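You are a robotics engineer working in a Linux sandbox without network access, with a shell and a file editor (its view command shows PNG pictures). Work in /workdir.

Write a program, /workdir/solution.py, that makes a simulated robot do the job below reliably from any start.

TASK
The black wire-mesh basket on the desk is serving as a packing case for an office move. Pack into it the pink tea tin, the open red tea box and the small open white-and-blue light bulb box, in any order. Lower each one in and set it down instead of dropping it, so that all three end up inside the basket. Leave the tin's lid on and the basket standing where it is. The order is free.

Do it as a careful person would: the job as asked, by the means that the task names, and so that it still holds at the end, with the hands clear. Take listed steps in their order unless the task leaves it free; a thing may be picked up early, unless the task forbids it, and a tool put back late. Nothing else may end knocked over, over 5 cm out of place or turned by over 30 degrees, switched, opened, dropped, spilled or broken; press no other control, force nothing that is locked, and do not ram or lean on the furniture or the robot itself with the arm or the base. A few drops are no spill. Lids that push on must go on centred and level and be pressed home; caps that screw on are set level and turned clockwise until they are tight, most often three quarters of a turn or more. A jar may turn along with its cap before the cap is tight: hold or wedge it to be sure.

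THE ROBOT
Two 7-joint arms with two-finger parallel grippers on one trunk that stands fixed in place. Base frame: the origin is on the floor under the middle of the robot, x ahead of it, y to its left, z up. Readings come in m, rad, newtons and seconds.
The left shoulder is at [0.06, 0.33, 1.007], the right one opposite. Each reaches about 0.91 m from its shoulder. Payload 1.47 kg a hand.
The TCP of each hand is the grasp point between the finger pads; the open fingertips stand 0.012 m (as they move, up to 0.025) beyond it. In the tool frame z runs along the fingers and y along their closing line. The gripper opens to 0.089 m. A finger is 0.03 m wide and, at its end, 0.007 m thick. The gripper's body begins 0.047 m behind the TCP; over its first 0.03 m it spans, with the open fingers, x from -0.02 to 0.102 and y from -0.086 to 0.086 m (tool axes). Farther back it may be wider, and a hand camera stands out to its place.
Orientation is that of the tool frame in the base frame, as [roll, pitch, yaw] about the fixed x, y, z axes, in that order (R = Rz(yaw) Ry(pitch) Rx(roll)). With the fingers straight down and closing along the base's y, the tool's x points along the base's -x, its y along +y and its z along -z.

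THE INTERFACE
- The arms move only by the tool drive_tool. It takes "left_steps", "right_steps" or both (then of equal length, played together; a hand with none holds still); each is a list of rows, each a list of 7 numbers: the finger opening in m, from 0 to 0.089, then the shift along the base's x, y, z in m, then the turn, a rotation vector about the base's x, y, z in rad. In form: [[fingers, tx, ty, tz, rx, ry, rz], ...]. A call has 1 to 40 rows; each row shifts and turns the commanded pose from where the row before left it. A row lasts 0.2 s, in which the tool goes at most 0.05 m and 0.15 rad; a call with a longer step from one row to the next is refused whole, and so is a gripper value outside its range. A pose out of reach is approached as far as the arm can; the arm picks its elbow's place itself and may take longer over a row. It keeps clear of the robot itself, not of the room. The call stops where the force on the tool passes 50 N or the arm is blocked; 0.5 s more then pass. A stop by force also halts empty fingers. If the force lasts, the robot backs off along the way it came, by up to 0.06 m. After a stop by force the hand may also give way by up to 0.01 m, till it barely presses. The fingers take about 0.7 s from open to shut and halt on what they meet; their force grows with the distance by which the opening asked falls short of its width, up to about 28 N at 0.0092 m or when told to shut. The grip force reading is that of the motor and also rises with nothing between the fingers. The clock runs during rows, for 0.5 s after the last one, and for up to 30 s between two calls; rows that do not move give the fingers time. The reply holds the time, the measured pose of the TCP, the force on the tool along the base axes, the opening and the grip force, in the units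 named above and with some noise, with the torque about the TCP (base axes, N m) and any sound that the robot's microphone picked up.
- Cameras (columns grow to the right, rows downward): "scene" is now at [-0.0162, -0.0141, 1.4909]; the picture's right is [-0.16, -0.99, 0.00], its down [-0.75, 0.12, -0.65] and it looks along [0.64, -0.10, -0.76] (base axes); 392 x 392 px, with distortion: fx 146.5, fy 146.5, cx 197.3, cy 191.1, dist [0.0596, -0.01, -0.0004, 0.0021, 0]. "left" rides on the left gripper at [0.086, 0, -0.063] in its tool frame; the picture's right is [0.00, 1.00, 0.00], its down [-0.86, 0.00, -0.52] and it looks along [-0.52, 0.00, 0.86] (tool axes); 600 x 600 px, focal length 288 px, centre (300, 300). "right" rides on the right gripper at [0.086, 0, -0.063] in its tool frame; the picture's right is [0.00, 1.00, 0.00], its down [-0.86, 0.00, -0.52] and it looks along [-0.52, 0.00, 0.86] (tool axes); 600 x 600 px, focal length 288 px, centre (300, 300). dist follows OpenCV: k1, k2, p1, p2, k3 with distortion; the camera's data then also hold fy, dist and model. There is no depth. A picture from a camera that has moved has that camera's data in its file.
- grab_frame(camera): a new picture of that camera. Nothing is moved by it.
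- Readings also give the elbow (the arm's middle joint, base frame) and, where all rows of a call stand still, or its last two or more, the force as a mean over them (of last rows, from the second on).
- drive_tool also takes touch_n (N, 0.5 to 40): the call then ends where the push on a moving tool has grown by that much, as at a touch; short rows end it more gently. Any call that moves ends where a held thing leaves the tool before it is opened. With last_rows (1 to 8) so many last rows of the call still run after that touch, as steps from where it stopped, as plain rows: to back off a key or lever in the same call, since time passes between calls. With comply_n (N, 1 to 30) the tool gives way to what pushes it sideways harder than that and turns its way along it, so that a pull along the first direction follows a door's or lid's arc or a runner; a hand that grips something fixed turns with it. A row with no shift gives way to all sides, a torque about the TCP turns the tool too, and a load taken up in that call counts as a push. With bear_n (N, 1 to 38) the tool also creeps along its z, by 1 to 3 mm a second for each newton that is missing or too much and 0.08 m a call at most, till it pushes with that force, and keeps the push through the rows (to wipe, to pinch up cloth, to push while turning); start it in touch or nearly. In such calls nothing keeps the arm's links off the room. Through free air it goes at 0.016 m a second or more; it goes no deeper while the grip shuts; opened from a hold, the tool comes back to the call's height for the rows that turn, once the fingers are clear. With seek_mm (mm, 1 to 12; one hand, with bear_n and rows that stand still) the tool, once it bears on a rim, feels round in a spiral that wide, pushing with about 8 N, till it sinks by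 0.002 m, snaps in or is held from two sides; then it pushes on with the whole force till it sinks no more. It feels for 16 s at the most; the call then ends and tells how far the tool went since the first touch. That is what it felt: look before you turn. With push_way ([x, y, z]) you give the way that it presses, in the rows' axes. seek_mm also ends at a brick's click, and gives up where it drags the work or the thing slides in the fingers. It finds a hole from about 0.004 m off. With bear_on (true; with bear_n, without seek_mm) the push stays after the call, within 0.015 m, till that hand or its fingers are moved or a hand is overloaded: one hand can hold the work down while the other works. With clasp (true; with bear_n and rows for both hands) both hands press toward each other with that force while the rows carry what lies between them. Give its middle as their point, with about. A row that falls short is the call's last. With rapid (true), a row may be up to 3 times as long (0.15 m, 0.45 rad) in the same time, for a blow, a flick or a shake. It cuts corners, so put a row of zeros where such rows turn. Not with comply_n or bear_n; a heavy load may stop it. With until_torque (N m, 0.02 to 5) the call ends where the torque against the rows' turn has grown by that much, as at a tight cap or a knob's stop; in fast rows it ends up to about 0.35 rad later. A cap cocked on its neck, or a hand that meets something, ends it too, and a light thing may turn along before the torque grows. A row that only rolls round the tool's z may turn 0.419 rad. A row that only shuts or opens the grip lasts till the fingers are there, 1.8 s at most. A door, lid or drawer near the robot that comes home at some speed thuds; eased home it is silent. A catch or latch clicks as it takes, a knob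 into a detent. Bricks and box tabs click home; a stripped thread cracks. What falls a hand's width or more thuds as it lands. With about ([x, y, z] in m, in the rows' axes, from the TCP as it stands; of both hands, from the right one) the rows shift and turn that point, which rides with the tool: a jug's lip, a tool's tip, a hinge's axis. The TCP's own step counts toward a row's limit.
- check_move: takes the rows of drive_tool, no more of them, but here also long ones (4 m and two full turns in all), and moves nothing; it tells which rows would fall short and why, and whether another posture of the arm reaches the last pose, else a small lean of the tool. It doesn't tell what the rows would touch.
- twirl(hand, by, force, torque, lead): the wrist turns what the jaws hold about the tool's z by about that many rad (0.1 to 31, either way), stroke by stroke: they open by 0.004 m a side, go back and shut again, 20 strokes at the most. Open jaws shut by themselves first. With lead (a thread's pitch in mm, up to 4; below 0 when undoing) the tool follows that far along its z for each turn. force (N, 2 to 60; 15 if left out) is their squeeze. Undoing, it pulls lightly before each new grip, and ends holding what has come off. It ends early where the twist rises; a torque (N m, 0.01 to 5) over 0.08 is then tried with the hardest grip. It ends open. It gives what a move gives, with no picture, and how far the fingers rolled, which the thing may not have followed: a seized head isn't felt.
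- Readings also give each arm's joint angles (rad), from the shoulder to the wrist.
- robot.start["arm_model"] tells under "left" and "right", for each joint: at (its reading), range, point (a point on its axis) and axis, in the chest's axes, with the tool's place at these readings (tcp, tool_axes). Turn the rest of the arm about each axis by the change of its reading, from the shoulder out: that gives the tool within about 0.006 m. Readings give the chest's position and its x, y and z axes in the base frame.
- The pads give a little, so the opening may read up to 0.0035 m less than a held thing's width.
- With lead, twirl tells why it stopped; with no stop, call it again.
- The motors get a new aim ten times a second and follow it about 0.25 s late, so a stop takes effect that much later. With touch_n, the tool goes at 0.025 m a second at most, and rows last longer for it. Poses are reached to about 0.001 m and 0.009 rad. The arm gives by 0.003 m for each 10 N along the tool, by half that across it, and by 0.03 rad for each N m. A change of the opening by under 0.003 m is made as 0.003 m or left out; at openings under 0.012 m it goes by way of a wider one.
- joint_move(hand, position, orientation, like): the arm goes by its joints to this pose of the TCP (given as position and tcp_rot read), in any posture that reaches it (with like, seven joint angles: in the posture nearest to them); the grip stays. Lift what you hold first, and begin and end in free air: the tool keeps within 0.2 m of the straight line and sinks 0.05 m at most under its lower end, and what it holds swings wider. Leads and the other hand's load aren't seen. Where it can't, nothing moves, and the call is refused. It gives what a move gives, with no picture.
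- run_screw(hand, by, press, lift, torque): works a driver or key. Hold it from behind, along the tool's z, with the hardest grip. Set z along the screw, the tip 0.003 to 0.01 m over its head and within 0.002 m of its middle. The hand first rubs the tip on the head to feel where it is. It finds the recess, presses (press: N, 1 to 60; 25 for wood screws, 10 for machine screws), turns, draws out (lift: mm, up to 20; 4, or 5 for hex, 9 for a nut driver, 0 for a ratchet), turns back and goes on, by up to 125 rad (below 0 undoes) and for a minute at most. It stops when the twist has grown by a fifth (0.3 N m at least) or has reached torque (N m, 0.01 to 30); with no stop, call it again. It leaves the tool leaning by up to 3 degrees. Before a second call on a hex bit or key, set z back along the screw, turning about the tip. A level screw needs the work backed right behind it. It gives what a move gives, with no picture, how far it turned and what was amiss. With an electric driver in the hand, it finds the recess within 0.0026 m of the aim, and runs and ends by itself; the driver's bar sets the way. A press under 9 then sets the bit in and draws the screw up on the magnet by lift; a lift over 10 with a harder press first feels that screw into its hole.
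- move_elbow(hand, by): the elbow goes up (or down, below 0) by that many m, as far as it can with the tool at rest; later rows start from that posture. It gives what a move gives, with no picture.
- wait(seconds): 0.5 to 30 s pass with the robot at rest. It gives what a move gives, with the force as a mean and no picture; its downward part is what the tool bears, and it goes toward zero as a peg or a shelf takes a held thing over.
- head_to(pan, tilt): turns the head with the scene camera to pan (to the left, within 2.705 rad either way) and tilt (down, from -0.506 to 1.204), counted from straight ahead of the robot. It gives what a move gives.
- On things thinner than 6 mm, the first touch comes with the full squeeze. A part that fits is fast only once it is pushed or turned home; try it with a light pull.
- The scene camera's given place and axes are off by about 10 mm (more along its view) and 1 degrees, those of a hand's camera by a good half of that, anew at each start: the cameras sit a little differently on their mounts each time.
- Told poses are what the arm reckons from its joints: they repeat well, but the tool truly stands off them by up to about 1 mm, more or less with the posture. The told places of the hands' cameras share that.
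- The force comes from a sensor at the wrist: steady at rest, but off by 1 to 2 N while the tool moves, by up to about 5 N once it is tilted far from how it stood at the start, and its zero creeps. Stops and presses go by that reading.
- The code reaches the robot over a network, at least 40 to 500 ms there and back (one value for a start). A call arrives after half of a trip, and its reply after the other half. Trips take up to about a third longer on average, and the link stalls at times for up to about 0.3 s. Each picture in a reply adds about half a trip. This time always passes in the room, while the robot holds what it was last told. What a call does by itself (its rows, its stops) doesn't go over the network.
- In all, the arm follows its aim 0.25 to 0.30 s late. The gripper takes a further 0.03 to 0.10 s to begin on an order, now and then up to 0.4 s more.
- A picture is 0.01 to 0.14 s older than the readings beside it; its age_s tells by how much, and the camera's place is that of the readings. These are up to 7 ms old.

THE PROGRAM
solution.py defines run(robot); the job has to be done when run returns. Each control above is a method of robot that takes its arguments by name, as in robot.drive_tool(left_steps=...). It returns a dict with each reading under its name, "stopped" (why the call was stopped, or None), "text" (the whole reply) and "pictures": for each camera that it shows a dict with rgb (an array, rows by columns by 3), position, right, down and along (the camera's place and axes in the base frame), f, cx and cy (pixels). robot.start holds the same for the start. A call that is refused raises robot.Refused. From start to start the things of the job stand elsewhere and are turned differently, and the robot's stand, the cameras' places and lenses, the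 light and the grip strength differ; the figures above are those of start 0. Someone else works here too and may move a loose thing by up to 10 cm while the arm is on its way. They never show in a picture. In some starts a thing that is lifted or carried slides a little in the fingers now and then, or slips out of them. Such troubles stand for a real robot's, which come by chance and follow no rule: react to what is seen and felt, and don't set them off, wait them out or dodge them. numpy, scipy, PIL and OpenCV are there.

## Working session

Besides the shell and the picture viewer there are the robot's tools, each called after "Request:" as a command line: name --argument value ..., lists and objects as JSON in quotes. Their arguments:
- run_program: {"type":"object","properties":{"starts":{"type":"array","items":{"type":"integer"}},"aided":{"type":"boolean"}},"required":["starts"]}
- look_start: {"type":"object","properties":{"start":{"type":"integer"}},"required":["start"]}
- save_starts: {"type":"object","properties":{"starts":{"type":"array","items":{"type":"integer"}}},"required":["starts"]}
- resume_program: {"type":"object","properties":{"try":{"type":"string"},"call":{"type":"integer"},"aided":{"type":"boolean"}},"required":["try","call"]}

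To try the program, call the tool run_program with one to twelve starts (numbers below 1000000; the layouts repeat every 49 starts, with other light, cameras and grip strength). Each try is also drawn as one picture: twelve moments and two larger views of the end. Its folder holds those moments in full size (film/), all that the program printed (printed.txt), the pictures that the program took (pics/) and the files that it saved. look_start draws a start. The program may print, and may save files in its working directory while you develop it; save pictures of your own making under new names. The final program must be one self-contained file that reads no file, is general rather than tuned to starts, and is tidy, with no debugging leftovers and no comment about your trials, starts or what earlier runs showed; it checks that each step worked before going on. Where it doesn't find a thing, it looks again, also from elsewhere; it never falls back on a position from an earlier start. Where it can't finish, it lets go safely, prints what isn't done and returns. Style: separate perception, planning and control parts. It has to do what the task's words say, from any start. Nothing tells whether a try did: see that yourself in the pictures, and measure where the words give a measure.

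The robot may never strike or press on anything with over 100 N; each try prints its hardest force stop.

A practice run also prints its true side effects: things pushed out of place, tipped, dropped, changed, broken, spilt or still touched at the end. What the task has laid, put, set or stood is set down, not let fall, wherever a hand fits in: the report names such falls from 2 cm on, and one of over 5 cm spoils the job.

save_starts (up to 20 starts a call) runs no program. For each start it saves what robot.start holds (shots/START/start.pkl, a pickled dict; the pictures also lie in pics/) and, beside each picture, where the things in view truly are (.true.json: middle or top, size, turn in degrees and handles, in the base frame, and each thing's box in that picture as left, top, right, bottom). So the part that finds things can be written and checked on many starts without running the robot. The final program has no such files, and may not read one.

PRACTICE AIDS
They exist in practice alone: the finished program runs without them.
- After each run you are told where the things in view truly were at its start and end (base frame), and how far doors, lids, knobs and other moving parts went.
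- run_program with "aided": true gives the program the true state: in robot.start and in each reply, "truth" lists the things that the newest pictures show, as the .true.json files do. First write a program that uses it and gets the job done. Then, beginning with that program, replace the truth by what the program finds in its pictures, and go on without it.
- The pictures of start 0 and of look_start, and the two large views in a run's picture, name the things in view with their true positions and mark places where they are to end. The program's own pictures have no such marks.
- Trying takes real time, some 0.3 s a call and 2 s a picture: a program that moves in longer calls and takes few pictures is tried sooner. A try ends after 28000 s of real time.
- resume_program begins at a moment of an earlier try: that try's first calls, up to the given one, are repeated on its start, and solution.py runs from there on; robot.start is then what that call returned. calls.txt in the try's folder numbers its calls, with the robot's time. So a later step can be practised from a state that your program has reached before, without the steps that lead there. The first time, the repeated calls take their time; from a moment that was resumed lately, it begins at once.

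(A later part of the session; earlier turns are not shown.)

```bash
cd /workdir && cat src/e_job.py
```

```text
# =============================================================================
# The job
# =============================================================================

TRIES_PER_THING, CHOOSY_ROUNDS = 20, 2
TIN_FIRST_BUDGET = 7.5
HOVER, JUST_ABOVE = 0.11, 0.035
OVERTRAVEL = 0.014
PINCH, TIP_FORCE = 0.004, 12.0


class Setback(Exception):
    """A step did not work out and the hand is empty; the job looks round a spot and carries on."""

    def __init__(self, what, spot):
        super().__init__(what)
        self.spot = spot[:2]


class Job:
    """Packs the things one by one, with one arm at work at a time."""

    def __init__(self, robot):
        self.hands = {side: Hand(robot, side) for side in SIDES}
        self.scene = Scene()
        self.set_in = set()
        self.tries, self.put_backs = Counter(), Counter()

    def call(self, side):
        """The hand of that side, with the other one out of its way."""
        for other in set(SIDES) - {side}:
            self.hands[other].park()
        return self.hands[side]

    def survey(self):
        """Looks over the whole desk, and again from elsewhere if anything is missing."""
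        views = []
        for tour, least in zip(DESK_TOURS, (SURE_QUALITY, FAIR_QUALITY)):
            for side in ("right", "left"):
                views += self.call(side).look_from(desk_tour(side, tour))
            self.scene.survey(views, least)
            if len(self.scene.boxes) == len(SIZE):
                break

    def look_again(self, name, spot):
        """Looks round a spot, and into the basket if that is near; then, if need be, over the whole desk."""
        scene = self.scene
        known = {name, *scene.boxes}
        from_basket = np.linalg.norm(spot - scene.basket)
        views = []
        for xy, spread in [(spot, 0.14)] + [(scene.basket, 0.06)] * int(from_basket < 0.2):
            views += self.call(nearer_side(xy)).look_from(tour_round(nearer_side(xy), xy, spread))
        scene.follow_basket(views, 0.2)
        scene.review(views, area_round(spot, 0.25), FAIR_QUALITY)
        if known - set(scene.boxes):
            self.survey()

    def give_up(self, hand, station, what):
        """Draws the empty hand up from a station that proved bad."""
        self.scene.note_mishap(station)
        hand.retrace(station)
        raise Setback(what, station.pose)

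    def reach_round(self, hand, name, grasp):
        """Brings the open hand down round a thing, correcting its aim from pictures on the way."""
        hand.opening = grasp.opening
        if not (hand.travel(grasp.overhead) and hand.move(grasp.risen(grasp.grip.depth + HOVER), shift=CARRY_SHIFT)):
            self.give_up(hand, grasp, f"the hand did not get to the {name}")
        for rises in ((grasp.grip.depth + JUST_ABOVE,), (STRAIGHT_RISE, 0.0)):
            expected, views = self.scene.boxes[name], [hand.look()]
            moved = self.scene.moved_neighbour(name, views) if self.scene.refit(name, views) else name
            if moved:
                hand.retrace(grasp)
                raise Setback(f"the {moved} is not where it was", self.scene.boxes[moved].xy)
            grasp = grasp.following(expected, self.scene.boxes[name])
            if not hand.feel(*map(grasp.risen, rises)):
                self.give_up(hand, grasp, f"the hand met something on its way round the {name}")
        if not self.scene.glimpses(name, [hand.look()]):
            self.give_up(hand, grasp, f"the {name} is not seen between the fingers")
        return grasp

    def close_on(self, hand, name, grasp, opening):
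        hand.set_fingers(opening)
        if not hand.holds(grasp.grip):
            hand.set_fingers(grasp.opening)
            self.give_up(hand, grasp, f"the fingers did not close properly on the {name}")

    def abandon(self, hand, name, station, what):
        """Opens the hand and draws it up from a thing whose place is no longer known."""
        del self.scene.boxes[name]
        hand.set_fingers(station.opening)
        hand.rise()
        raise Setback(what, hand.position)

    def check_hold(self, hand, name, station):
        if not hand.holds(station.grip):
            self.abandon(hand, name, station, f"the {name} slipped out of the fingers")

    def lower(self, hand, name, station, choosy):
        """Carries the held thing to a station and feels its way down. Returns the station as it
        turned out; or None, with the thing held up again, if it didn't come to rest about there."""
        arrived = hand.travel(station.overhead, CARRY_SHIFT)
        self.check_hold(hand, name, station)
        load = station.grip.in_tool(CORNERS)
        if self.scene.in_basket(station.box) and self.scene.follow_basket([hand.look(load)], 0.11):
            return None
        if arrived:
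            lowest = min(station.pose[2] - OVERTRAVEL, station.grip.lowest_in_basket)
            touched = (not hand.feel(*station.way_up[1::-1], station.risen(0.02))
                       or not hand.feel(raised(station.pose, lowest), shift=LANDING_SHIFT))
            self.check_hold(hand, name, station)
            landed = station.landed_at(hand.pose)
            if touched and (landed.box.base < station.box.base + 0.01 or not choosy and landed.box.top < BASKET_RIM):
                return landed
        self.scene.note_mishap(station)
        hand.retrace(station)
        self.check_hold(hand, name, station)
        return None

    def let_go(self, hand, name, station):
        """Frees the thing, draws the hand up and checks that the thing rests where it was put."""
        self.scene.boxes[name] = station.box
        hand.set_fingers(station.opening)
        hand.move(station.risen(STRAIGHT_RISE), shift=CARRY_SHIFT / 3)
        hand.move(station.risen(station.grip.depth + HOVER), shift=CARRY_SHIFT)
        views = [hand.look()]
        hand.retrace(station)
        if not self.scene.refit(name, views + [hand.look()], 2 * SAME_PLACE):
            raise Setback(f"the {name} does not rest as it was put", station.pose)

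    def put_back(self, hand, name, grasp):
        self.put_backs[name] += 1
        landed = self.lower(hand, name, grasp, choosy=False)
        if not landed:
            hand.feel(raised(hand.pose, DESK))
            self.check_hold(hand, name, grasp)
        self.let_go(hand, name, landed or grasp.landed_at(hand.pose))

    def tip(self, hand, name, grasp, twist):
        """Lays a standing thing on its side without lifting it, in a grip light enough for it to pivot."""
        self.close_on(hand, name, grasp, grasp.grip.size[1] - PINCH)
        arc, end = grasp.tipping(twist)
        if not hand.move(*arc, touch_n=TIP_FORCE):
            self.scene.note_mishap(grasp)
            self.abandon(hand, name, grasp, f"the {name} did not tip over freely")
        self.let_go(hand, name, end)

    def carry(self, hand, name, grasp, kind):
        """Lifts a thing and sets it down in the basket or at a handier spot; failing that, puts it back."""
        self.close_on(hand, name, grasp, 0.0)
        hand.retrace(grasp)
        self.check_hold(hand, name, grasp)
        choosy = kind != PACK or self.put_backs[name] < CHOOSY_ROUNDS
        for _ in range(3):
            station = Planner(self.scene, name).destination(kind, grasp)
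            landed = station and self.lower(hand, name, station, choosy)
            if landed:
                if kind == PACK:
                    self.set_in.add(name)
                self.let_go(hand, name, landed)
                return
        self.put_back(hand, name, grasp)
        raise Setback(f"the way down was not free for the {name}", self.scene.basket)

    def make(self, name, move):
        hand = self.call(move.grasp.side)
        grasp = self.reach_round(hand, name, move.grasp)
        if move.kind == TIP:
            self.tip(hand, name, grasp, move.twist)
        else:
            self.carry(hand, name, grasp, move.kind)

    def is_packed(self, name):
        return name in self.scene.boxes and self.scene.in_basket(self.scene.boxes[name])

    def next_move(self):
        """(name, move) for the first thing in the packing order that can be moved on, or None.
        A tin that is hemmed in waits until the tea box is out of its way."""
        for name, budget in ((BULB, np.inf), (TIN, TIN_FIRST_BUDGET), (TEA, np.inf), (TIN, np.inf)):
            done = name in self.set_in and self.is_packed(name)
            if name in self.scene.boxes and self.tries[name] < TRIES_PER_THING and not done:
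                move = Planner(self.scene, name, budget).next_move(self.scene.boxes[name])
                if move:
                    return name, move
        return None

    def pack(self):
        self.survey()
        while step := self.next_move():
            name, move = step
            self.tries[name] += 1
            try:
                self.make(name, move)
            except Setback as setback:
                print(f"Looking again: {setback}.")
                self.look_again(name, setback.spot)

    def finish(self):
        for hand in self.hands.values():
            hand.park()
        for name in PACKING_ORDER:
            if not self.is_packed(name):
                print(f"Not done: the {name} is not seen in the basket.")


def run(robot):
    job = Job(robot)
    job.pack()
    job.finish()
```

```bash
cd /workdir && cat src/a_head.py src/c_plan.py
```

```text
"""Packs the light bulb box, the tea tin and the tea box into the mesh basket.

The wrist must stay above the rim, so the hand reaches the basket's floor only with
a tall thing. The bulb box is therefore stood on the floor, the tin is laid on it
and the tea box is set on the tin, all below the rim; the tea box goes before the
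tin only where it stands in the tin's way. The tin offers only its lid to a hand
from above, so it is first laid on its side on the desk and then carried by its
body. A thing that the packing arm cannot reach is first set down, by the other
arm, on a free part of the desk.

Parts: measures, perception, planning, control, the job.
"""
import itertools
from collections import Counter
from dataclasses import dataclass, replace
from functools import cached_property

import cv2
import numpy as np
from scipy import ndimage
from scipy.optimize import least_squares
from scipy.spatial.transform import Rotation

# =============================================================================
# Measures (metres, radians, base frame)
# =============================================================================

DESK = 0.75
BASKET_FLOOR = DESK + 0.005
BASKET_RIM = DESK + 0.29
FOOT_RADIUS, RIM_RADIUS = 0.106, 0.127

TIN, BULB, TEA = "tea tin", "light bulb box", "tea box"
PACKING_ORDER = (BULB, TIN, TEA)
SIZE = {TIN: (0.082, 0.082, 0.116), BULB: (0.062, 0.062, 0.118), TEA: (0.140, 0.066, 0.078)}

SIDES = ("left", "right")
OUTWARD = {"left": 1.0, "right": -1.0}
SHOULDER = {side: np.array([0.06, 0.33 * OUTWARD[side], 1.007]) for side in SIDES}
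UPPER_ARM, FOREARM, FOREARM_KINK, FOREARM_SAG = 0.2977, 0.3512, 0.22, 0.08
WRIST_BACK, WRIST_ASIDE, ARM_RADIUS = 0.247, 0.076, 0.048
FULL_OPENING, FINGERTIP = 0.089, 0.02
CAMERA_ON_TOOL = np.array([0.086, 0.0, -0.063])
CAMERA_AXES = np.array([[0.0, -0.855, -0.518], [1.0, 0.0, 0.0], [0.0, -0.518, 0.855]])


def wrap(angle, period=2 * np.pi):
    """The equivalent of an angle that is nearest to zero."""
    return (angle + period / 2) % period - period / 2


def heading(angle):
    return np.stack([np.cos(angle), np.sin(angle)], -1)


def unit(vectors):
    return vectors / np.maximum(np.linalg.norm(vectors, axis=-1, keepdims=True), 1e-9)


def grid(*axes):
    """All combinations of the axes' values, one to a row."""
    return np.array(list(itertools.product(*axes)), float)


@dataclass(frozen=True)
class Box:
    """A thing at rest: middle, heading of its first edge, edges (the last upright), level it stands on."""
    x: float
    y: float
    yaw: float
    size: tuple
    base: float = DESK

    @property
    def xy(self):
        return np.array([self.x, self.y])

    @property
    def top(self):
        return self.base + self.size[2]

    @property
    def middle(self):
        return np.array([self.x, self.y, self.base + self.size[2] / 2])

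    @property
    def axes(self):
        c, s = np.cos(self.yaw), np.sin(self.yaw)
        return np.array([[c, -s, 0], [s, c, 0], [0, 0, 1]])

    def points(self, fractions):
        """Points given in fractions (-1 to 1) of the half edges."""
        return self.middle + (fractions * np.array(self.size) / 2) @ self.axes.T

    def distance(self, points):
        """Signed distance of points from the surface."""
        excess = np.abs((points - self.middle) @ self.axes) - np.array(self.size) / 2
        return np.linalg.norm(np.maximum(excess, 0), axis=-1) + np.minimum(excess.max(-1), 0)


CORNERS = grid((-1, 1), (-1, 1), (-1, 1))



# =============================================================================
# Planning
#
# A hand's pose is (x, y, z, yaw, pitch): the TCP, the heading of the camera's
# side of the tool, and the swing of the fingers from plumb toward that heading.
# Where a pose is too far for the arm, the tool also leans outward as needed.
# =============================================================================

PACK, SHIFT, TURN, TIP = "pack", "shift", "turn", "tip"
CARRY_HEIGHT = BASKET_RIM + 0.15
USABLE_REACH, USABLE_TWIST, LEAST_WRIST_BEND = 0.632, 2.85, 0.25
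GRIP_DEPTHS = (0.032, 0.024, 0.015)
STRAIGHT_RISE, SWERVE_RISE = 0.048, 0.08
SAFE_INLAND = 0.13
SIDE_ROOM = 0.007
AMPLE_ROOM, FAIR_ROOM, LEAST_ROOM = 0.020, 0.007, 0.001
BRINK_COST = {TIN: 30.0, BULB: 15.0, TEA: 8.0}
RELAY_COST, LID_LIFT_COST, GOOD_ENOUGH = 2.0, 10.0, 2.5
TIP_DEPTH, TIP_BEHIND, TIP_FOOT = 0.009, 0.012, 0.035
TIP_ANGLE, TIP_SWING, TIP_TWISTS = 1.535, 0.66, np.linspace(-np.pi / 4, np.pi / 4, 7)
FOREARM_BALLS = np.vstack([grid(np.linspace(0, 0.32, 17), (0.0,), (ARM_RADIUS,)),
                           grid(np.linspace(0, 0.14, 8), (0.07,), (0.036,)),
                           grid((0.0,), (-0.025, 0.035), (0.038,))])
PALM_POINTS = np.vstack([grid((-0.02, 0.02), (-0.05, -0.025, 0, 0.025, 0.05), (-0.047,)),
                         grid((-0.04, 0.04), (-0.035, 0, 0.035), (-0.08,)),
                         grid((0.06, 0.08, 0.102), (-0.02, 0, 0.02), (-0.047,)),
                         grid((0.102,), (-0.02, 0.02), (-0.08,))])
FINGER_PROFILE = ((0.0, FINGERTIP), (0.007, FINGERTIP), (0.013, -0.015),
                  (0.022, -0.03), (0.0415, -0.047), (0.0415, -0.07))
SKIN = np.array([f for f in grid(np.linspace(-1, 1, 5), np.linspace(-1, 1, 5), (-1, 1))
                 if np.abs(f[:2]).max() == 1])


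def bearing(side, xy):
    """Heading from a shoulder to points."""
    offset = np.asarray(xy)[..., :2] - SHOULDER[side][:2]
    return np.arctan2(offset[..., 1], offset[..., 0])


def span(side, xy):
    return np.linalg.norm(np.asarray(xy)[..., :2] - SHOULDER[side][:2], axis=-1)


def nearer_side(xy):
    return min(SIDES, key=lambda side: span(side, xy))


def upright_axes(yaw, pitch):
    """Tool axes (columns) without any lean."""
    angles = np.stack(np.broadcast_arrays(np.pi, -np.asarray(pitch), yaw), -1)
    return Rotation.from_euler("xyz", angles).as_matrix()


def forearm_way(side, wrists, kink=FOREARM_KINK):
    """Direction of the forearm toward each place of the wrist, with the elbow up."""
    out = wrists - SHOULDER[side]
    length = np.linalg.norm(out, axis=1)
    bend = np.arccos(np.clip((FOREARM ** 2 + length ** 2 - UPPER_ARM ** 2) / (2 * FOREARM * length), -1, 1))
    slope = bend + kink - np.arcsin(out[:, 2] / length)
    return np.c_[unit(out[:, :2]) * np.cos(slope)[:, None], -np.sin(slope)]


def wrist_of(side, poses, axes):
    """The wrist lies behind the tool and a little aside, toward the elbow."""
    finger_way = axes[:, :, 2]
    wrists = flanges = poses[:, :3] - WRIST_BACK * finger_way
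    for _ in range(3):
        way = forearm_way(side, wrists)
        wrists = flanges - WRIST_ASIDE * unit(way - finger_way * (way * finger_way).sum(1, keepdims=True))
    return wrists


def out_of_reach(side, poses, axes):
    return np.linalg.norm(wrist_of(side, poses, axes) - SHOULDER[side], axis=1) > USABLE_REACH


def comfortable(side, poses):
    """Whether the arm reaches poses without a lean, with its wrist bent downward and not wound up."""
    axes = upright_axes(poses[:, 3], poses[:, 4])
    way = forearm_way(side, wrist_of(side, poses, axes))
    bend = (np.cross(way, axes[:, :, 2]) * unit(np.cross([0, 0, 1], way))).sum(1)
    twist = np.abs(poses[:, 3] - bearing(side, poses))
    return ~out_of_reach(side, poses, axes) & (bend > LEAST_WRIST_BEND) & (twist < USABLE_TWIST)


def tool_axes(side, poses):
    """Tool axes of poses, with the least outward lean that brings each within reach."""
    axes = upright_axes(poses[:, 3], poses[:, 4])
    far = np.flatnonzero(out_of_reach(side, poses, axes))
    if len(far):
        leans = np.linspace(0.01, 1.0, 100)
        hinges = np.c_[heading(bearing(side, poses[far]) - np.pi / 2), np.zeros(len(far))]
        turns = Rotation.from_rotvec((hinges[:, None] * leans[:, None]).reshape(-1, 3)).as_matrix()
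        leaning = turns @ np.repeat(axes[far], len(leans), 0)
        still_far = out_of_reach(side, np.repeat(poses[far], len(leans), 0), leaning).reshape(len(far), -1)
        still_far[:, -1] = False
        axes[far] = leaning.reshape(len(far), -1, 3, 3)[np.arange(len(far)), still_far.argmin(1)]
    return axes


def arm_balls(side, poses, axes):
    """Centres and radii of balls that fill the forearm, its outward bow, and the wrist."""
    wrists = wrist_of(side, poses, axes)
    back = -forearm_way(side, wrists, FOREARM_KINK - FOREARM_SAG)
    outward = OUTWARD[side] * unit(np.cross(back, [0, 0, 1]))
    forearm = wrists[:, None] + FOREARM_BALLS[:, :1] * back[:, None] + FOREARM_BALLS[:, 1:2] * outward[:, None]
    neck = poses[:, None, :3] - np.linspace(0.10, WRIST_BACK, 6)[:, None] * axes[:, None, :, 2]
    return np.concatenate([forearm, neck], 1), np.r_[FOREARM_BALLS[:, 2], [ARM_RADIUS] * 6]


def hand_points(opening):
    """Points on the hand's surface, in the tool frame."""
    fingers = [(x, way * (opening / 2 + out), z)
               for x in (-0.015, 0.015) for way in (-1, 1) for out, z in FINGER_PROFILE]
    return np.vstack([fingers, PALM_POINTS])


def basket_distance(points, centre, inside):
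    """Distance of points from the basket's wall, negative on its wrong side."""
    radial = np.linalg.norm(points[..., :2] - centre, axis=-1) - FOOT_RADIUS
    height = points[..., 2] - DESK
    flare, depth = RIM_RADIUS - FOOT_RADIUS, BASKET_RIM - DESK
    share = np.clip((radial * flare + height * depth) / (flare ** 2 + depth ** 2), 0, 1)
    distance = np.hypot(radial - share * flare, height - share * depth)
    wrong = (share < 1) & ((radial > share * flare) == inside)
    return np.where(wrong, -distance, distance) - 0.003


@dataclass(frozen=True)
class Grip:
    """How a thing sits in a hand: its edges (along the hand's heading, across the jaws,
    upright), the hand's pitch, and the TCP's place ahead of its middle and under its top."""
    size: tuple
    pitch: float
    ahead: float
    depth: float

    @property
    def snug_opening(self):
        return min(FULL_OPENING, self.size[1] + 2 * SIDE_ROOM)

    @property
    def own_box(self):
        return Box(-self.ahead, 0.0, 0.0, self.size, self.depth - self.size[2])

    @property
    def fits_palm(self):
        return self.own_box.distance(PALM_POINTS @ upright_axes(0.0, self.pitch).T).min() > FAIR_ROOM

    @property
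    def lowest_in_basket(self):
        """The least height of the TCP at which the wrist is still above the rim."""
        return BASKET_RIM + ARM_RADIUS + FAIR_ROOM - WRIST_BACK * np.cos(self.pitch)

    def poses(self, places, base):
        """Hand poses that have the thing resting at places (x, y, hand's yaw) on a level."""
        xy = places[:, :2] + self.ahead * heading(places[:, 2])
        z = np.full(len(places), base + self.size[2] - self.depth)
        return np.c_[xy, z, places[:, 2], np.full(len(places), self.pitch)]

    def in_tool(self, fractions):
        """Points of the thing in the tool frame."""
        return self.own_box.points(fractions) @ upright_axes(0.0, self.pitch)

    def turned(self, swing=np.pi / 2):
        """The grip after a quarter turn that brings the gripped end up, with the hand swinging so far along."""
        way = -np.sign(self.ahead)
        long, _, high = self.size
        return Grip(self.size[::-1], self.pitch - way * swing,
                    way * (high / 2 - self.depth), long / 2 - abs(self.ahead))


@dataclass(frozen=True)
class Station:
    """A hand's pose at a thing or at a place for it. The way up from it begins straight
    and then swerves by so much in x and y."""
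    side: str
    grip: Grip
    pose: np.ndarray
    opening: float
    swerve: np.ndarray
    cost: float = 0.0

    @property
    def box(self):
        x, y = self.pose[:2] - self.grip.ahead * heading(self.pose[3])
        return Box(x, y, self.pose[3], self.grip.size, self.pose[2] + self.grip.depth - self.grip.size[2])

    def risen(self, rise):
        aside = self.swerve * np.clip((rise - STRAIGHT_RISE) / SWERVE_RISE, 0, 1)
        return self.pose + np.r_[aside, rise, 0, 0]

    @property
    def overhead(self):
        return self.risen(CARRY_HEIGHT - self.pose[2])

    @property
    def way_up(self):
        return [self.risen(STRAIGHT_RISE), self.risen(STRAIGHT_RISE + SWERVE_RISE), self.overhead]

    def following(self, old, new):
        """The same station for a thing that has turned out to stand a little differently."""
        turn = new.yaw - old.yaw
        xy = new.xy + self.grip.ahead * heading(self.pose[3] + turn)
        return replace(self, pose=np.r_[xy, self.pose[2], self.pose[3] + turn, self.pose[4]])

    def landed_at(self, pose):
        """The same station after a touch-down at a pose; a small rise means that the thing slid in the fingers."""
        rise = pose[2] - self.pose[2]
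        slide = rise if -0.01 < rise < self.grip.depth + FINGERTIP else 0.0
        return replace(self, pose=pose, grip=replace(self.grip, depth=self.grip.depth - slide))

    def tipping(self, twist):
        """Poses that twist the gripped thing on the spot and roll it over the far edge of its foot, and the station
        at their end. The hand swings along until the thing is past its balance; from there it pivots in the fingers."""
        box, way = self.box, -np.sign(self.grip.ahead)
        yaws = box.yaw + np.linspace(0, twist, 6)
        twisting = self.grip.poses(grid((box.x,), (box.y,), yaws), box.base)
        behind, above = TIP_FOOT + abs(self.grip.ahead), self.pose[2] - box.base
        tilts = np.linspace(0, TIP_ANGLE, 21)[1:]
        advance = behind * (1 - np.cos(tilts)) + above * np.sin(tilts)
        rise = behind * np.sin(tilts) - above * (1 - np.cos(tilts))
        rolling = twisting[-1] + np.c_[np.outer(way * advance, heading(yaws[-1])), rise,
                                       0 * tilts, -way * np.minimum(tilts, TIP_SWING)]
        grip = self.grip.turned(TIP_SWING)
        end = replace(self, grip=grip, pose=raised(rolling[-1], box.base + grip.size[2] - grip.depth))
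        return np.vstack([twisting[1:]] * int(abs(twist) > 0.01) + [rolling]), end


@dataclass(frozen=True)
class Move:
    """One handling of a thing, with the rough cost of all that is then needed to get it into the basket."""
    kind: str
    grasp: Station
    cost: float
    twist: float = 0.0


def raised(pose, z):
    return np.r_[pose[:2], z, pose[3:]]


def by_cost(options):
    return sorted(options, key=lambda option: option.cost)


def cheapest(options):
    return min(filter(None, options), key=lambda option: option.cost, default=None)


def cost_of(option):
    return option.cost if option else np.inf


def tightness(room):
    return 100 * max(AMPLE_ROOM - room, 0) + 200 * max(FAIR_ROOM - room, 0) if room > LEAST_ROOM else np.inf


class Planner:
    """Chooses moves, grips and places for a thing that keep hand, arm and load clear of all that the scene knows of."""

    def __init__(self, scene, name, budget=np.inf):
        self.scene, self.name, self.budget = scene, name, budget
        self.others = scene.others(name)
        self.packed = [box for box in self.others if scene.in_basket(box)]
        self.slots = {}

    def clearance(self, points, inside):
        """Distance of points from the basket's wall and the other things."""
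        return np.min([basket_distance(points, self.scene.basket, inside)]
                      + [box.distance(points) for box in self.others], 0)

    def room(self, station, poses, laden=True):
        """Least free distance at each pose, and how deep the hand dips into the clutter."""
        box = station.box
        inside = self.scene.in_basket(box)
        axes = tool_axes(station.side, poses)
        hand, load = (poses[:, None, :3] + np.einsum("nij,kj->nki", axes, points)
                      for points in (hand_points(station.opening), station.grip.in_tool(SKIN)))
        arm, radii = arm_balls(station.side, poses, axes)
        gaps = [self.clearance(hand, inside), self.clearance(arm, inside) - radii, hand[..., 2] - DESK + 0.008]
        if laden:
            brush = 0.0 if inside else 0.012
            gaps += [basket_distance(load, self.scene.basket, inside) + brush]
            gaps += [other.distance(load) + brush for other in self.others if other.top > box.base + 0.01]
        return np.concatenate(gaps, 1).min(1), 0.0 if inside else self.scene.clutter.dip(hand).max()

    def way_cost(self, station, lead_in=(), laden=True):
        """How risky and awkward a station is, with the poses that lead to it and its whole way up."""
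        side, grip, pose = station.side, station.grip, station.pose
        way = [*lead_in, *map(station.risen, np.arange(0, CARRY_HEIGHT - pose[2], 0.02))]
        rooms, dip = self.room(station, np.array(way), laden)
        twist = abs(pose[3] - bearing(side, pose))
        return (tightness(rooms.min()) + 20 * dip + 1.5 * abs(grip.pitch) + 25 * (GRIP_DEPTHS[0] - grip.depth)
                + 0.5 * max(twist - 1.8, 0) + 5 * max(twist - 2.6, 0) + 5 * max(span(side, pose) - 0.6, 0)
                + 4 * self.scene.mishaps_near(side, pose))

    def stations(self, side, grip, places, base, opening, swerves=((np.zeros(2), 0.0),), keep=4):
        """The best of the places (x, y, yaw) as stations, each with the best of the swerves."""
        ahead = bearing(side, places)
        poses = grip.poses(np.c_[places[:, :2], ahead + wrap(places[:, 2] - ahead)], base)
        poses = poses[comfortable(side, poses) & comfortable(side, poses + [0, 0, STRAIGHT_RISE, 0, 0])]
        if not len(poses):
            return []
        rooms, _ = self.room(Station(side, grip, poses[0], opening, swerves[0][0]), poses)
        found = []
        for pose in poses[[i for i in np.argsort(-rooms)[:keep] if rooms[i] > LEAST_ROOM]]:
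            ways = [Station(side, grip, pose, opening, swerve, cost) for swerve, cost in swerves]
            found.append(cheapest(replace(way, cost=way.cost + self.way_cost(way)) for way in ways))
        return by_cost(station for station in found if station.cost < np.inf)

    def brink(self, xy):
        """By how much a spot is too near the desk's edge for a load to be held over it."""
        return max(SAFE_INLAND - self.scene.clutter.inland(xy), 0.0)

    def swerves(self, box):
        """Ways to veer while lifting a thing, with their costs: off the basket's wall, in from the desk's edge."""
        away = box.xy - self.scene.basket
        clear = unit(away) * 0.04 * (FOOT_RADIUS < np.linalg.norm(away) < 0.24)
        inward = min(self.brink(box.xy + clear), 0.07)
        ways = [clear + (share * inward, 0.0) for share in ((1.0, 0.5, 0.0) if inward > 0.01 else (0.0,))]
        return [(way, BRINK_COST[self.name] * self.brink(box.xy + 0.7 * way)) for way in ways]

    def grasps(self, box, grips, skews=(0.0,)):
        """Stations for taking a thing with each of the grips (pitch, ahead, depth)."""
        swerves, found = self.swerves(box), []
        for quarter, (pitch, ahead, depth) in itertools.product((0, 1), grips):
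            grip = Grip((box.size[quarter], box.size[1 - quarter], box.size[2]), pitch, ahead, depth)
            spare = FULL_OPENING - grip.size[1]
            if spare < 0.006 or abs(ahead) > grip.size[0] / 2 - 0.015 or not grip.fits_palm:
                continue
            for side, skew in itertools.product(SIDES, skews):
                if abs(skew) < 14 * spare:
                    yaw = box.yaw + skew + quarter * np.pi / 2
                    places = grid((box.x,), (box.y,), (yaw, yaw + np.pi))
                    opening = min(grip.snug_opening + 0.04 * abs(skew) + 0.02 * (len(skews) == 1), FULL_OPENING)
                    found += [replace(station, cost=station.cost + 3 * abs(skew) + 30 * abs(ahead))
                              for station in self.stations(side, grip, places, box.base, opening, swerves)]
        return by_cost(found)

    def plain_grasps(self, box):
        return self.grasps(box, grid(np.linspace(-0.5, 0.5, 5), (0.0,), GRIP_DEPTHS))

    def awkward_grasps(self, box):
        """Steep, off the middle or askew. The tin is only taken near its middle, clear of its lid."""
        offsets = (-0.015, 0.015) if self.name == TIN else (-0.035, -0.015, 0.015, 0.035)
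        grips = grid(np.linspace(-0.75, 0.75, 7), offsets, GRIP_DEPTHS[2:])
        return self.grasps(box, grips, skews=(0.0, -0.2, 0.2, -0.36, 0.36))

    def turning_grasps(self, box):
        """Grasps slanting over one end of a thing, from which the hand can turn it to rest as it is to be packed."""
        reach = (max(box.size) if self.name == BULB else min(box.size[:2])) / 2 - GRIP_DEPTHS[1]
        grips = [(way * pitch, -way * reach, 0.02) for way in (-1, 1) for pitch in (0.65, 0.785, 0.92)]
        return [grasp for grasp in self.grasps(box, grips)
                if self.rests_right(grasp.grip.size[::-1]) and grasp.grip.turned().fits_palm]

    def rests_right(self, size):
        """The bulb box is packed standing, the others lying."""
        return (size[2] == max(size)) == (self.name == BULB)

    def basket_spots(self):
        """The level to pack on, yaws, and (spot, cost) pairs near the middle of the floor or of the topmost thing."""
        if not self.packed:
            away = heading(bearing(nearer_side(self.scene.basket), self.scene.basket))
            spots = [(self.scene.basket + shift * away, 25 * shift) for shift in (0.0, 0.01, 0.02)]
            return BASKET_FLOOR, np.arange(12) * np.pi / 6, spots
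        support = max(self.packed, key=lambda box: box.top)
        inward = unit(self.scene.basket - support.xy)
        spots = [(support.xy + shift * inward, 150 * shift) for shift in (0.0, 0.008, 0.016)]
        return support.top, support.yaw + np.arange(4) * np.pi / 2, spots

    def slot(self, side, grip):
        """The best station for setting the held thing down in the basket, or None."""
        if (side, grip) not in self.slots:
            level, yaws, spots = self.basket_spots()
            self.slots[side, grip] = cheapest(
                replace(station, cost=station.cost + cost) for (x, y), cost in spots
                for station in self.stations(side, grip, grid((x,), (y,), yaws), level, grip.snug_opening))
        return self.slots[side, grip]

    def packing(self, grasps):
        """The best move with which one arm takes the thing and packs it, or None."""
        best = None
        for grasp in grasps[:24]:
            slot = grasp.cost < cost_of(best) and self.slot(grasp.side, grasp.grip)
            best = cheapest([best, slot and Move(PACK, grasp, grasp.cost + slot.cost)])
        return best

    def tipping_cost(self, grasp, twist):
        """How risky it is to lay the tin on its side from a grasp."""
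        arc, end = grasp.tipping(twist)
        lying, clutter = end.box, self.scene.clutter
        lane = replace(lying, size=(lying.size[0], *SIZE[TIN][1:])).points(SKIN)
        inland, bare = clutter.inland(lying.middle), clutter.bare_round(lane).min()
        room = self.clearance(np.vstack([lane, replace(grasp.box, yaw=lying.yaw).points(SKIN)]), False).min()
        cost = tightness(room - 0.008) + tightness(bare) / 2 + 20 * self.brink(lying.xy) + 1.5 * abs(twist)
        if cost < np.inf and inland > 0.035 and end.grip.fits_palm and comfortable(grasp.side, arc).all():
            return cost + self.way_cost(end, arc[::2], laden=False)
        return np.inf

    def tipping(self, box):
        """The best move that lays the standing tin on its side, or None."""
        pitches = np.linspace(0, TIP_SWING, 4)
        grips = [(way * pitch, -way * TIP_BEHIND, TIP_DEPTH) for way in (-1, 1) for pitch in pitches]
        moves = by_cost(Move(TIP, grasp, grasp.cost + self.tipping_cost(grasp, twist), twist)
                        for grasp in self.grasps(box, grips) for twist in TIP_TWISTS)
        best, ends = None, []
        for move in moves:
            lying = move.grasp.tipping(move.twist)[1].box
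            if move.cost < cost_of(best) and all(np.linalg.norm(lying.xy - xy) > 0.01 for xy in ends):
                ends.append(lying.xy)
                grasps = self.plain_grasps(lying)
                onward = min(cost_of(self.packing(grasps)), cost_of(cheapest(grasps)) + RELAY_COST + GOOD_ENOUGH / 2)
                best = cheapest([best, replace(move, cost=move.cost + onward)])
        return best if cost_of(best) < np.inf else None

    def prospect(self, box):
        """Roughly, the cost of getting the thing into the basket from a spot of the desk."""
        if self.rests_right(box.size):
            return cost_of(self.packing(self.plain_grasps(box)))
        return cost_of(self.tipping(box) if self.name == TIN else cheapest(self.turning_grasps(box)))

    def desk_spots(self, side, packer, size, near):
        """Free spots of the desk that both arms reach, the handiest first."""
        spots = grid(np.arange(0.36, 0.72, 0.02), np.arange(-0.6, 0.61, 0.02))
        radius = np.hypot(*size[:2]) / 2
        spans = np.stack([span(side, spots), span(packer, spots)])
        from_basket = np.linalg.norm(spots - self.scene.basket, axis=1) - radius
        from_things = np.min([np.ones(len(spots))] + [
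            box.distance(np.c_[spots, np.full(len(spots), box.middle[2])]) for box in self.others], 0) - radius
        inland = self.scene.clutter.inland(spots)
        free = ((spans.max(0) < 0.72) & (spans.min(0) > 0.33) & (from_basket > 0.14) & (from_things > 0.03)
                & (inland > 0.06) & (self.scene.clutter.bare_round(spots) > radius))
        drawbacks = (spans.max(0) - 0.6, 0.21 - from_basket, 0.09 - from_things, 0.6 * (0.11 - inland),
                     0.03 * np.linalg.norm(spots - near, axis=1))
        cost = np.maximum(drawbacks, 0).sum(0)
        return best_apart(spots[free], -cost[free], 5, 0.035)

    def staging(self, side, grip, near):
        """A station at which to leave the held thing on the desk, with the cost of all that follows; or None."""
        best = None
        for packer in sorted(SIDES, key=lambda arm: span(arm, self.scene.basket)):
            for spot in self.desk_spots(side, packer, grip.size, near):
                middle = (bearing(side, spot) + bearing(packer, spot)) / 2
                places = np.array([(*spot, middle + turn) for turn in np.linspace(-2.4, 2.4, 9)])
                for station in self.stations(side, grip, places, DESK, FULL_OPENING, keep=9)[:3]:
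                    if station.cost < cost_of(best):
                        best = cheapest([best, replace(station, cost=station.cost + self.prospect(station.box))])
                if cost_of(best) < GOOD_ENOUGH + 1.5 * abs(grip.pitch):
                    return best
        return best if cost_of(best) < np.inf else None

    def destination(self, kind, grasp):
        """Where to set the thing down after taking it, or None."""
        if kind == PACK:
            return self.slot(grasp.side, grasp.grip)
        return self.staging(grasp.side, grasp.grip.turned() if kind == TURN else grasp.grip, grasp.pose[:2])

    def relay(self, kind, grasps, best, penalty):
        """The better of a move and the best one that leaves the thing elsewhere on the desk."""
        for side in SIDES:
            for grasp in [grasp for grasp in grasps if grasp.side == side][:2]:
                station = grasp.cost + penalty < min(cost_of(best), self.budget) and self.destination(kind, grasp)
                if station:
                    best = cheapest([best, Move(kind, grasp, grasp.cost + penalty + station.cost)])
                    break
        return best

    def next_move(self, box):
        """The best next move for the thing, or None if there is none within the budget."""
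        grasps = self.plain_grasps(box)
        if cost_of(cheapest(grasps)) > 1.5 or self.scene.mishaps:
            grasps = by_cost(grasps + self.awkward_grasps(box))
        if self.rests_right(box.size):
            direct, penalty = self.packing(grasps), RELAY_COST
        elif self.name == TIN:
            direct, penalty = self.tipping(box), LID_LIFT_COST
        else:
            direct, penalty = self.relay(TURN, self.turning_grasps(box), None, 0.0), 4 * RELAY_COST
        move = self.relay(SHIFT, grasps, direct, penalty)
        return move if cost_of(move) < self.budget else None


def camera_pose(place, yaw, pitch):
    """The hand's pose that has its camera at a place."""
    return np.r_[place - upright_axes(yaw, pitch) @ CAMERA_ON_TOOL, yaw, pitch]


DESK_TOURS = (
    ((0.45, 0.40, 1.32, -1.2, 0.30), (0.52, 0.15, 1.32, -0.3, 0.55),
     (0.42, 0.33, 1.30, 0.0, 0.80), (0.52, 0.50, 1.28, 1.0, 0.35)),
    ((0.42, 0.05, 1.30, -0.6, 0.70), (0.64, 0.22, 1.28, -0.3, 0.60),
     (0.64, 0.46, 1.28, 0.3, 0.60), (0.42, 0.64, 1.28, 0.6, 0.65)))


def desk_tour(side, tour):
    """Poses from which a hand's camera sees its half of the desk; tours give the left camera's place, yaw and pitch."""
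    outward = OUTWARD[side]
    return [camera_pose([x, y * outward, z], yaw * outward, pitch) for x, y, z, yaw, pitch in tour]


def tour_round(side, xy, spread):
    """Poses from which a hand's camera looks down on a spot from three sides."""
    poses = []
    for out, aside in ((-0.5, -1.0), (0.5, 0.0), (-0.5, 1.0)):
        radius = np.clip(span(side, xy) + out * spread, 0.38, 0.68)
        angle = np.clip(bearing(side, xy) + aside * spread / radius, -1.1, 1.1)
        poses.append(camera_pose(np.r_[SHOULDER[side][:2] + radius * heading(angle), 1.28], angle, 0.55))
    return poses
```

```bash
cd /workdir && cat src/b1_view.py src/b2_fit.py
```

```text
# =============================================================================
# Perception
# =============================================================================

DESK_AREA = ((0.30, 1.15), (-1.0, 1.0))
FINGER_OUTLINE = ((0.0, 0.018), (0.008, 0.018), (0.015, -0.015), (0.038, -0.045), (0.0, -0.045))
PALM_ROW = 520
FAINT_EDGE = 0.06
WOOD_TONES = np.array([0.33, 0.48])


def plane_points(area, step, z=DESK):
    """A level lattice of points; rows run along x, columns along y."""
    x, y = np.meshgrid(np.arange(*area[0], step), np.arange(*area[1], step), indexing="ij")
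    return np.stack([x, y, np.full_like(x, z)], -1)


def pick(image, pixels):
    """An image's values at pixel positions of any shape; zero outside it."""
    flat = pixels.reshape(-1, 2).astype(np.float32)
    padded = np.vstack([flat, np.zeros((1024 - len(flat) % 1024, 2), np.float32)]).reshape(-1, 1024, 2)
    values = cv2.remap(image, padded, None, cv2.INTER_LINEAR).reshape(-1, *image.shape[2:])
    return values[:len(flat)].reshape(pixels.shape[:-1] + image.shape[2:])


def ramp(values, low, high):
    return np.clip((values - low) / (high - low), 0, 1)


def blur(image, sigma):
    return cv2.GaussianBlur(image, (0, 0), sigma)


class View:
    """A hand camera's picture, corrected for the camera's seat on its mount and for its colour cast."""

    def __init__(self, picture, gap=FULL_OPENING, load=None):
        self.rgb = picture["rgb"]
        self.focal = picture["f"]
        self.centre = np.array([picture["cx"], picture["cy"]]) - 0.5
        self.told_place = np.array(picture["position"], float)
        self.told_axes = np.stack([picture["right"], picture["down"], picture["along"]], 1)
        self.gap, self.load = gap, load
        self.cast = np.zeros(2)
        self.seat(np.zeros(6))

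    def seat(self, mount):
        self.place = self.told_place + self.told_axes @ mount[:3]
        self.axes = self.told_axes @ Rotation.from_rotvec(mount[3:]).as_matrix()

    def project(self, points):
        local = (points - self.place) @ self.axes
        return self.centre + self.focal * local[..., :2] / np.maximum(local[..., 2:], 1e-3)

    def on_desk(self, pixels):
        rays = np.c_[(pixels - self.centre) / self.focal, np.ones(len(pixels))] @ self.axes.T
        return self.place + rays * (DESK - self.place[2]) / np.minimum(rays[:, 2:], -1e-3)

    def from_tool(self, points):
        return self.told_place + (points - CAMERA_ON_TOOL) @ CAMERA_AXES @ self.told_axes.T

    def blank(self, mask, points, margin=3):
        """Clears, in a mask, the outline of a convex body."""
        outline = cv2.convexHull(self.project(points).clip(-3000, 3000).astype(np.int32))
        cv2.fillConvexPoly(mask, outline, 0)
        cv2.polylines(mask, [outline], True, 0, 2 * margin)

    def past_fingers(self, margin=3):
        """Mask of what neither the hand nor its load (corners in the tool frame) covers."""
        mask = np.ones(self.rgb.shape[:2], np.uint8)
        mask[PALM_ROW:] = 0
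        for way in (-1, 1):
            finger = [(x, way * (self.gap / 2 + out), z) for x in (-0.016, 0.016) for out, z in FINGER_OUTLINE]
            self.blank(mask, self.from_tool(np.array(finger)), margin)
        if self.load is not None:
            self.blank(mask, self.from_tool(self.load), 4 * margin)
        return mask

    @property
    def tones(self):
        """Log brightness, red over green, and green over blue."""
        red, green, blue = cv2.split(np.log(blur(self.rgb.astype(np.float32), 0.8) + 6))
        return (red + green + blue) / 3, red - green - float(self.cast[0]), green - blue - float(self.cast[1])

    @cached_property
    def colours(self):
        """How far (0 to 1) each pixel is anything but desk wood, the tin's pink, and the tea box's red."""
        _, warm, yellow = self.tones
        rosy = ramp(warm - 0.7 * yellow, 0.15, 0.30)
        wood = ramp(warm - 0.25 * yellow, 0.07, 0.16) * ramp(yellow, 0.05, 0.15) * (1 - rosy)
        red = ramp(warm, 0.75, 0.95)
        return cv2.merge([1 - wood, rosy * (1 - red) * (1 - ramp(yellow, 0.0, 0.12)), red])

    @cached_property
    def edges(self):
        """Strength (0 to 1) times the cosine and the sine of twice the direction across each edge."""
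        tones = cv2.merge(self.tones) * np.float32([1.0, 2.0, 1.5])
        across, down = (cv2.Sobel(tones, -1, *way, scale=1 / 8) for way in ((1, 0), (0, 1)))
        xx, yy, xy = (across * across).sum(2), (down * down).sum(2), (across * down).sum(2)
        return cv2.merge([xx - yy, 2 * xy]) / (xx + yy + FAINT_EDGE ** 2)[..., None]


def desk_matches(first, second, reach):
    """Pairs of desk points at which two views show the same bit of texture."""
    step, half = 0.002, 9
    points = plane_points(DESK_AREA, step)
    textures, shared = [], np.ones(points.shape[:2], np.uint8)
    for view in (first, second):
        pixels = view.project(points)
        shade = pick(np.log(view.rgb.mean(2, dtype=np.float32) + 8), pixels)
        textures.append(blur(shade, 0.8) - blur(shade, 5))
        shared &= pick(view.past_fingers(25), pixels)
    shared = cv2.erode(shared, np.ones((21, 21), np.uint8), borderValue=0)
    wide = half + reach
    shared[:wide], shared[-wide:], shared[:, :wide], shared[:, -wide:] = 0, 0, 0, 0
    corners = cv2.goodFeaturesToTrack(textures[0], 150, 0.002, 8, mask=shared, blockSize=9)
    pairs = []
    for col, row in [] if corners is None else corners[:, 0].astype(int):
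        fit = cv2.matchTemplate(textures[1][row - wide:row + wide + 1, col - wide:col + wide + 1],
                                textures[0][row - half:row + half + 1, col - half:col + half + 1],
                                cv2.TM_CCOEFF_NORMED)
        i, j = np.unravel_index(fit.argmax(), fit.shape)
        if fit[i, j] > 0.75 and 0 < min(i, j) and max(i, j) < 2 * reach:
            shift = [i + vertex(fit[i - 1:i + 2, j]) - reach, j + vertex(fit[i, j - 1:j + 2]) - reach, 0]
            pairs.append((points[row, col], points[row, col] + step * np.array(shift)))
    return np.array(pairs).reshape(-1, 2, 3)


def vertex(three):
    """Where the parabola through three evenly spaced values peaks, from the middle one."""
    return (three[0] - three[2]) / min(2 * (three[0] - 2 * three[1] + three[2]), -1e-9)


def colour_cast(views):
    """How much redder and yellower than usual a camera's views show the desk's wood."""
    points = plane_points(((0.45, 0.80), (-0.6, 0.6)), 0.005)
    samples = []
    for view in views:
        pixels = view.project(points)
        samples.append(pick(cv2.merge(view.tones[1:]), pixels)[pick(view.past_fingers(), pixels) > 0])
    return np.median(np.vstack(samples), 0) - WOOD_TONES


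def calibrate(views):
    """A camera's seat on its mount (shift, turn): the one at which its views agree about the desk top."""
    mount = np.zeros(6)
    for reach, tolerances in ((25, (0.01, 0.003, 0.001)), (5, (0.0005,))):
        matches = []
        for first, second in itertools.combinations(views, 2):
            pairs = desk_matches(first, second, reach)
            matches.append((first, second, first.project(pairs[:, 0]), second.project(pairs[:, 1])))

        def misfit(trial, tolerance):
            for view in views:
                view.seat(trial)
            errors = []
            for first, second, here, there in matches:
                spot = first.on_desk(here)
                error = (second.on_desk(there) - spot)[:, :2]
                across = unit(np.cross(second.place - first.place, spot - first.place)[:, :2])
                errors += [(error * across).sum(1), (error * across[:, ::-1] * [1, -1]).sum(1)]
            errors = np.concatenate(errors) / tolerance
            return np.r_[np.sign(errors) * np.sqrt(np.log1p(errors ** 2)), trial / 0.01]

        for tolerance in tolerances:
            mount = least_squares(misfit, mount, x_scale=0.01, args=(tolerance,), max_nfev=40).x
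        for view in views:
            view.seat(mount)
    return mount


class Evidence:
    """What one view says about outlines near a point, leaving out what is known to stand in front."""

    def __init__(self, view, near, screens=(), basket=None):
        self.view = view
        self.scale = view.focal / np.linalg.norm(near - view.place)
        self.mask = view.past_fingers()
        for box in screens:
            if np.linalg.norm(box.middle - view.place) < np.linalg.norm(near - view.place):
                view.blank(self.mask, box.points(CORNERS), 1)
        if basket is not None:
            rim = ring(basket, RIM_RADIUS, BASKET_RIM - 0.004, 48)
            for piece in np.stack([rim, np.roll(rim, 1, 0)], 1):
                depth = ((piece - view.place) @ view.axes[:, 2]).min()
                if depth > 0.03:
                    view.blank(self.mask, piece, int(0.007 * view.focal / depth))
        self.slack, self.smeared = None, None

    def field(self, slack):
        """Edges and the slope of 'not wood', smeared over so many metres."""
        if slack != self.slack:
            sigma = max(slack * self.scale, 0.7)
            solid = self.view.colours[..., 0]
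            slope = [cv2.Sobel(solid, -1, *way, scale=2.5 * np.hypot(sigma, 1) / 8) for way in ((1, 0), (0, 1))]
            layers = np.dstack([self.view.edges * np.hypot(sigma / 1.5, 1), *slope])
            self.slack, self.smeared = slack, blur(layers.astype(np.float32) * self.mask[..., None], sigma)
        return self.smeared

    def along(self, pixels, normals, slack):
        """At points of a supposed outline: the edge along it, the step from thing to wood outward, the mask."""
        values = pick(self.field(slack), pixels)
        x, y = normals[..., 0], normals[..., 1]
        return (values[..., 0] * (x * x - y * y) + values[..., 1] * 2 * x * y,
                -values[..., 2] * x - values[..., 3] * y, pick(self.mask, pixels))

    def colours_at(self, points):
        """Sums, over the last axis but one of the points, of the three colours and of what is visible."""
        pixels = self.view.project(points)
        visible = pick(self.mask, pixels)[..., None].astype(np.float32)
        return np.concatenate([pick(self.view.colours, pixels) * visible, visible], -1).sum(-2)


def ring(centre, radius, z, count):
    around = radius * heading(np.arange(count) * 2 * np.pi / count)
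    xy = np.asarray(centre)[..., None, :] + around
    return np.concatenate([xy, np.full(xy.shape[:-1] + (1,), z)], -1)


def placed(points, places):
    """Points of a thing's own frame for each of its places (x, y, yaw)."""
    cos, sin = np.cos(places[:, 2:]), np.sin(places[:, 2:])
    x, y, z = points.T
    return np.stack([places[:, :1] + cos * x - sin * y, places[:, 1:2] + sin * x + cos * y, z + 0 * cos], -1)


EDGE_MIDDLES = np.array([f for f in grid(*[(-1, 0, 1)] * 3) if np.abs(f).sum() == 2])
EDGE_WAYS = 1 - np.abs(EDGE_MIDDLES)
CORE = grid((-0.7, 0, 0.7), (-0.7, 0, 0.7), (-0.6, 0.1, 0.8))
# For each thing, standing and lying, as pictures show it: its own height; how far its top edges, its
# long corners and its bottom edges lie within its hull; how far its middle is sunk below the hull's.
OUTLINES = {(TIN, True): (0.1135, 0.0023, 0.0070, 0.0028, 0.0), (TIN, False): (0.116, 0.0040, 0.0070, 0.0040, 0.0025),
            (BULB, True): (0.120, 0.0035, 0.0013, 0.0012, 0.0), (BULB, False): (0.120, 0.0024, 0.0013, 0.0024, 0.0),
            (TEA, True): (0.080, 0.0045, 0.0020, 0.0010, 0.0), (TEA, False): (0.080, 0.0028, 0.0020, 0.0028, 0.0)}


class Outline:
    """The edges of a thing that rests on one of its faces."""

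    def __init__(self, name, size, base):
        self.size, self.base = tuple(size), base
        own_up = np.array(size) == SIZE[name][2]
        height, top, corner, bottom, sunk = OUTLINES[name, bool(own_up[2])]
        self.half = np.where(own_up, height, size) / 2
        self.middle = np.array([0, 0, base + self.half[2] - sunk])
        end = EDGE_MIDDLES @ own_up
        insets = np.select([end > 0, end < 0], [top, bottom], corner)
        middles = self.middle + EDGE_MIDDLES * (self.half - insets[:, None] * ~own_up)
        self.ends = [middles + way * EDGE_WAYS * self.half for way in (-0.72, 0.72)]

    def match(self, evidence, places, slack, count=6):
        """For each place: how well the picture shows this outline, and the share of it that is in sight."""
        view = evidence.view
        ends = [view.project(placed(end, places)) for end in self.ends]
        offset = view.place[:2] - places[:, :2]
        eye = np.c_[(offset * heading(places[:, 2])).sum(1), (offset * heading(places[:, 2] + np.pi / 2)).sum(1),
                    np.full(len(places), view.place[2] - self.middle[2])]
        faces = (eye[:, None] * EDGE_MIDDLES > self.half).sum(-1)
        run = ends[1] - ends[0]
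        normals = unit(run[..., ::-1] * [1, -1])
        inside = view.project(placed(self.middle[None], places))
        normals *= np.sign(((ends[0] - inside) * normals).sum(-1, keepdims=True))
        pixels = ends[0][:, :, None] + run[:, :, None] * ((np.arange(count) + 0.5) / count)[:, None]
        edge, step, visible = (v.mean(2) for v in evidence.along(pixels, normals[:, :, None], slack))
        weights = np.linalg.norm(run, axis=-1) * (faces > 0)
        weights /= weights.sum(1, keepdims=True) + 1e-9
        return (weights * (edge + 0.7 * step * (faces == 1))).sum(1), (weights * visible).sum(1)

    def support(self, evidences, places, slack, count=6):
        return sum(self.match(evidence, places, slack, count)[0] for evidence in evidences)

    def settle(self, evidences, place, strides=(0.004, 0.002, 0.001, 0.0004)):
        """The nearby place that the pictures support best."""
        steps = grid(*[np.arange(-2, 3)] * 3) * [1, 1, 1 / self.half[:2].max()]
        for stride in strides:
            trials = place + stride * steps
            place = trials[np.argmax(self.support(evidences, trials, max(stride, 0.001), 10))]
        return place

    def colours(self, evidences, places):
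        """Shares of the silhouette that are not wood, pink and red, and the number of views of it."""
        core = placed(self.middle + CORE * self.half, places)
        sums = sum(evidence.colours_at(core) for evidence in evidences)
        return np.c_[sums[:, :3] / (sums[:, 3:] + 1), sums[:, 3] / len(CORE)]

    def quality(self, evidences, place):
        """Mean match over what is in sight, and how many whole views that amounts to."""
        match, sight = np.sum([self.match(evidence, place[None], 0.001, 16) for evidence in evidences], 0)[:, 0]
        return match / (sight + 0.1), sight

    def box(self, place):
        return Box(*place, self.size, self.base)
```

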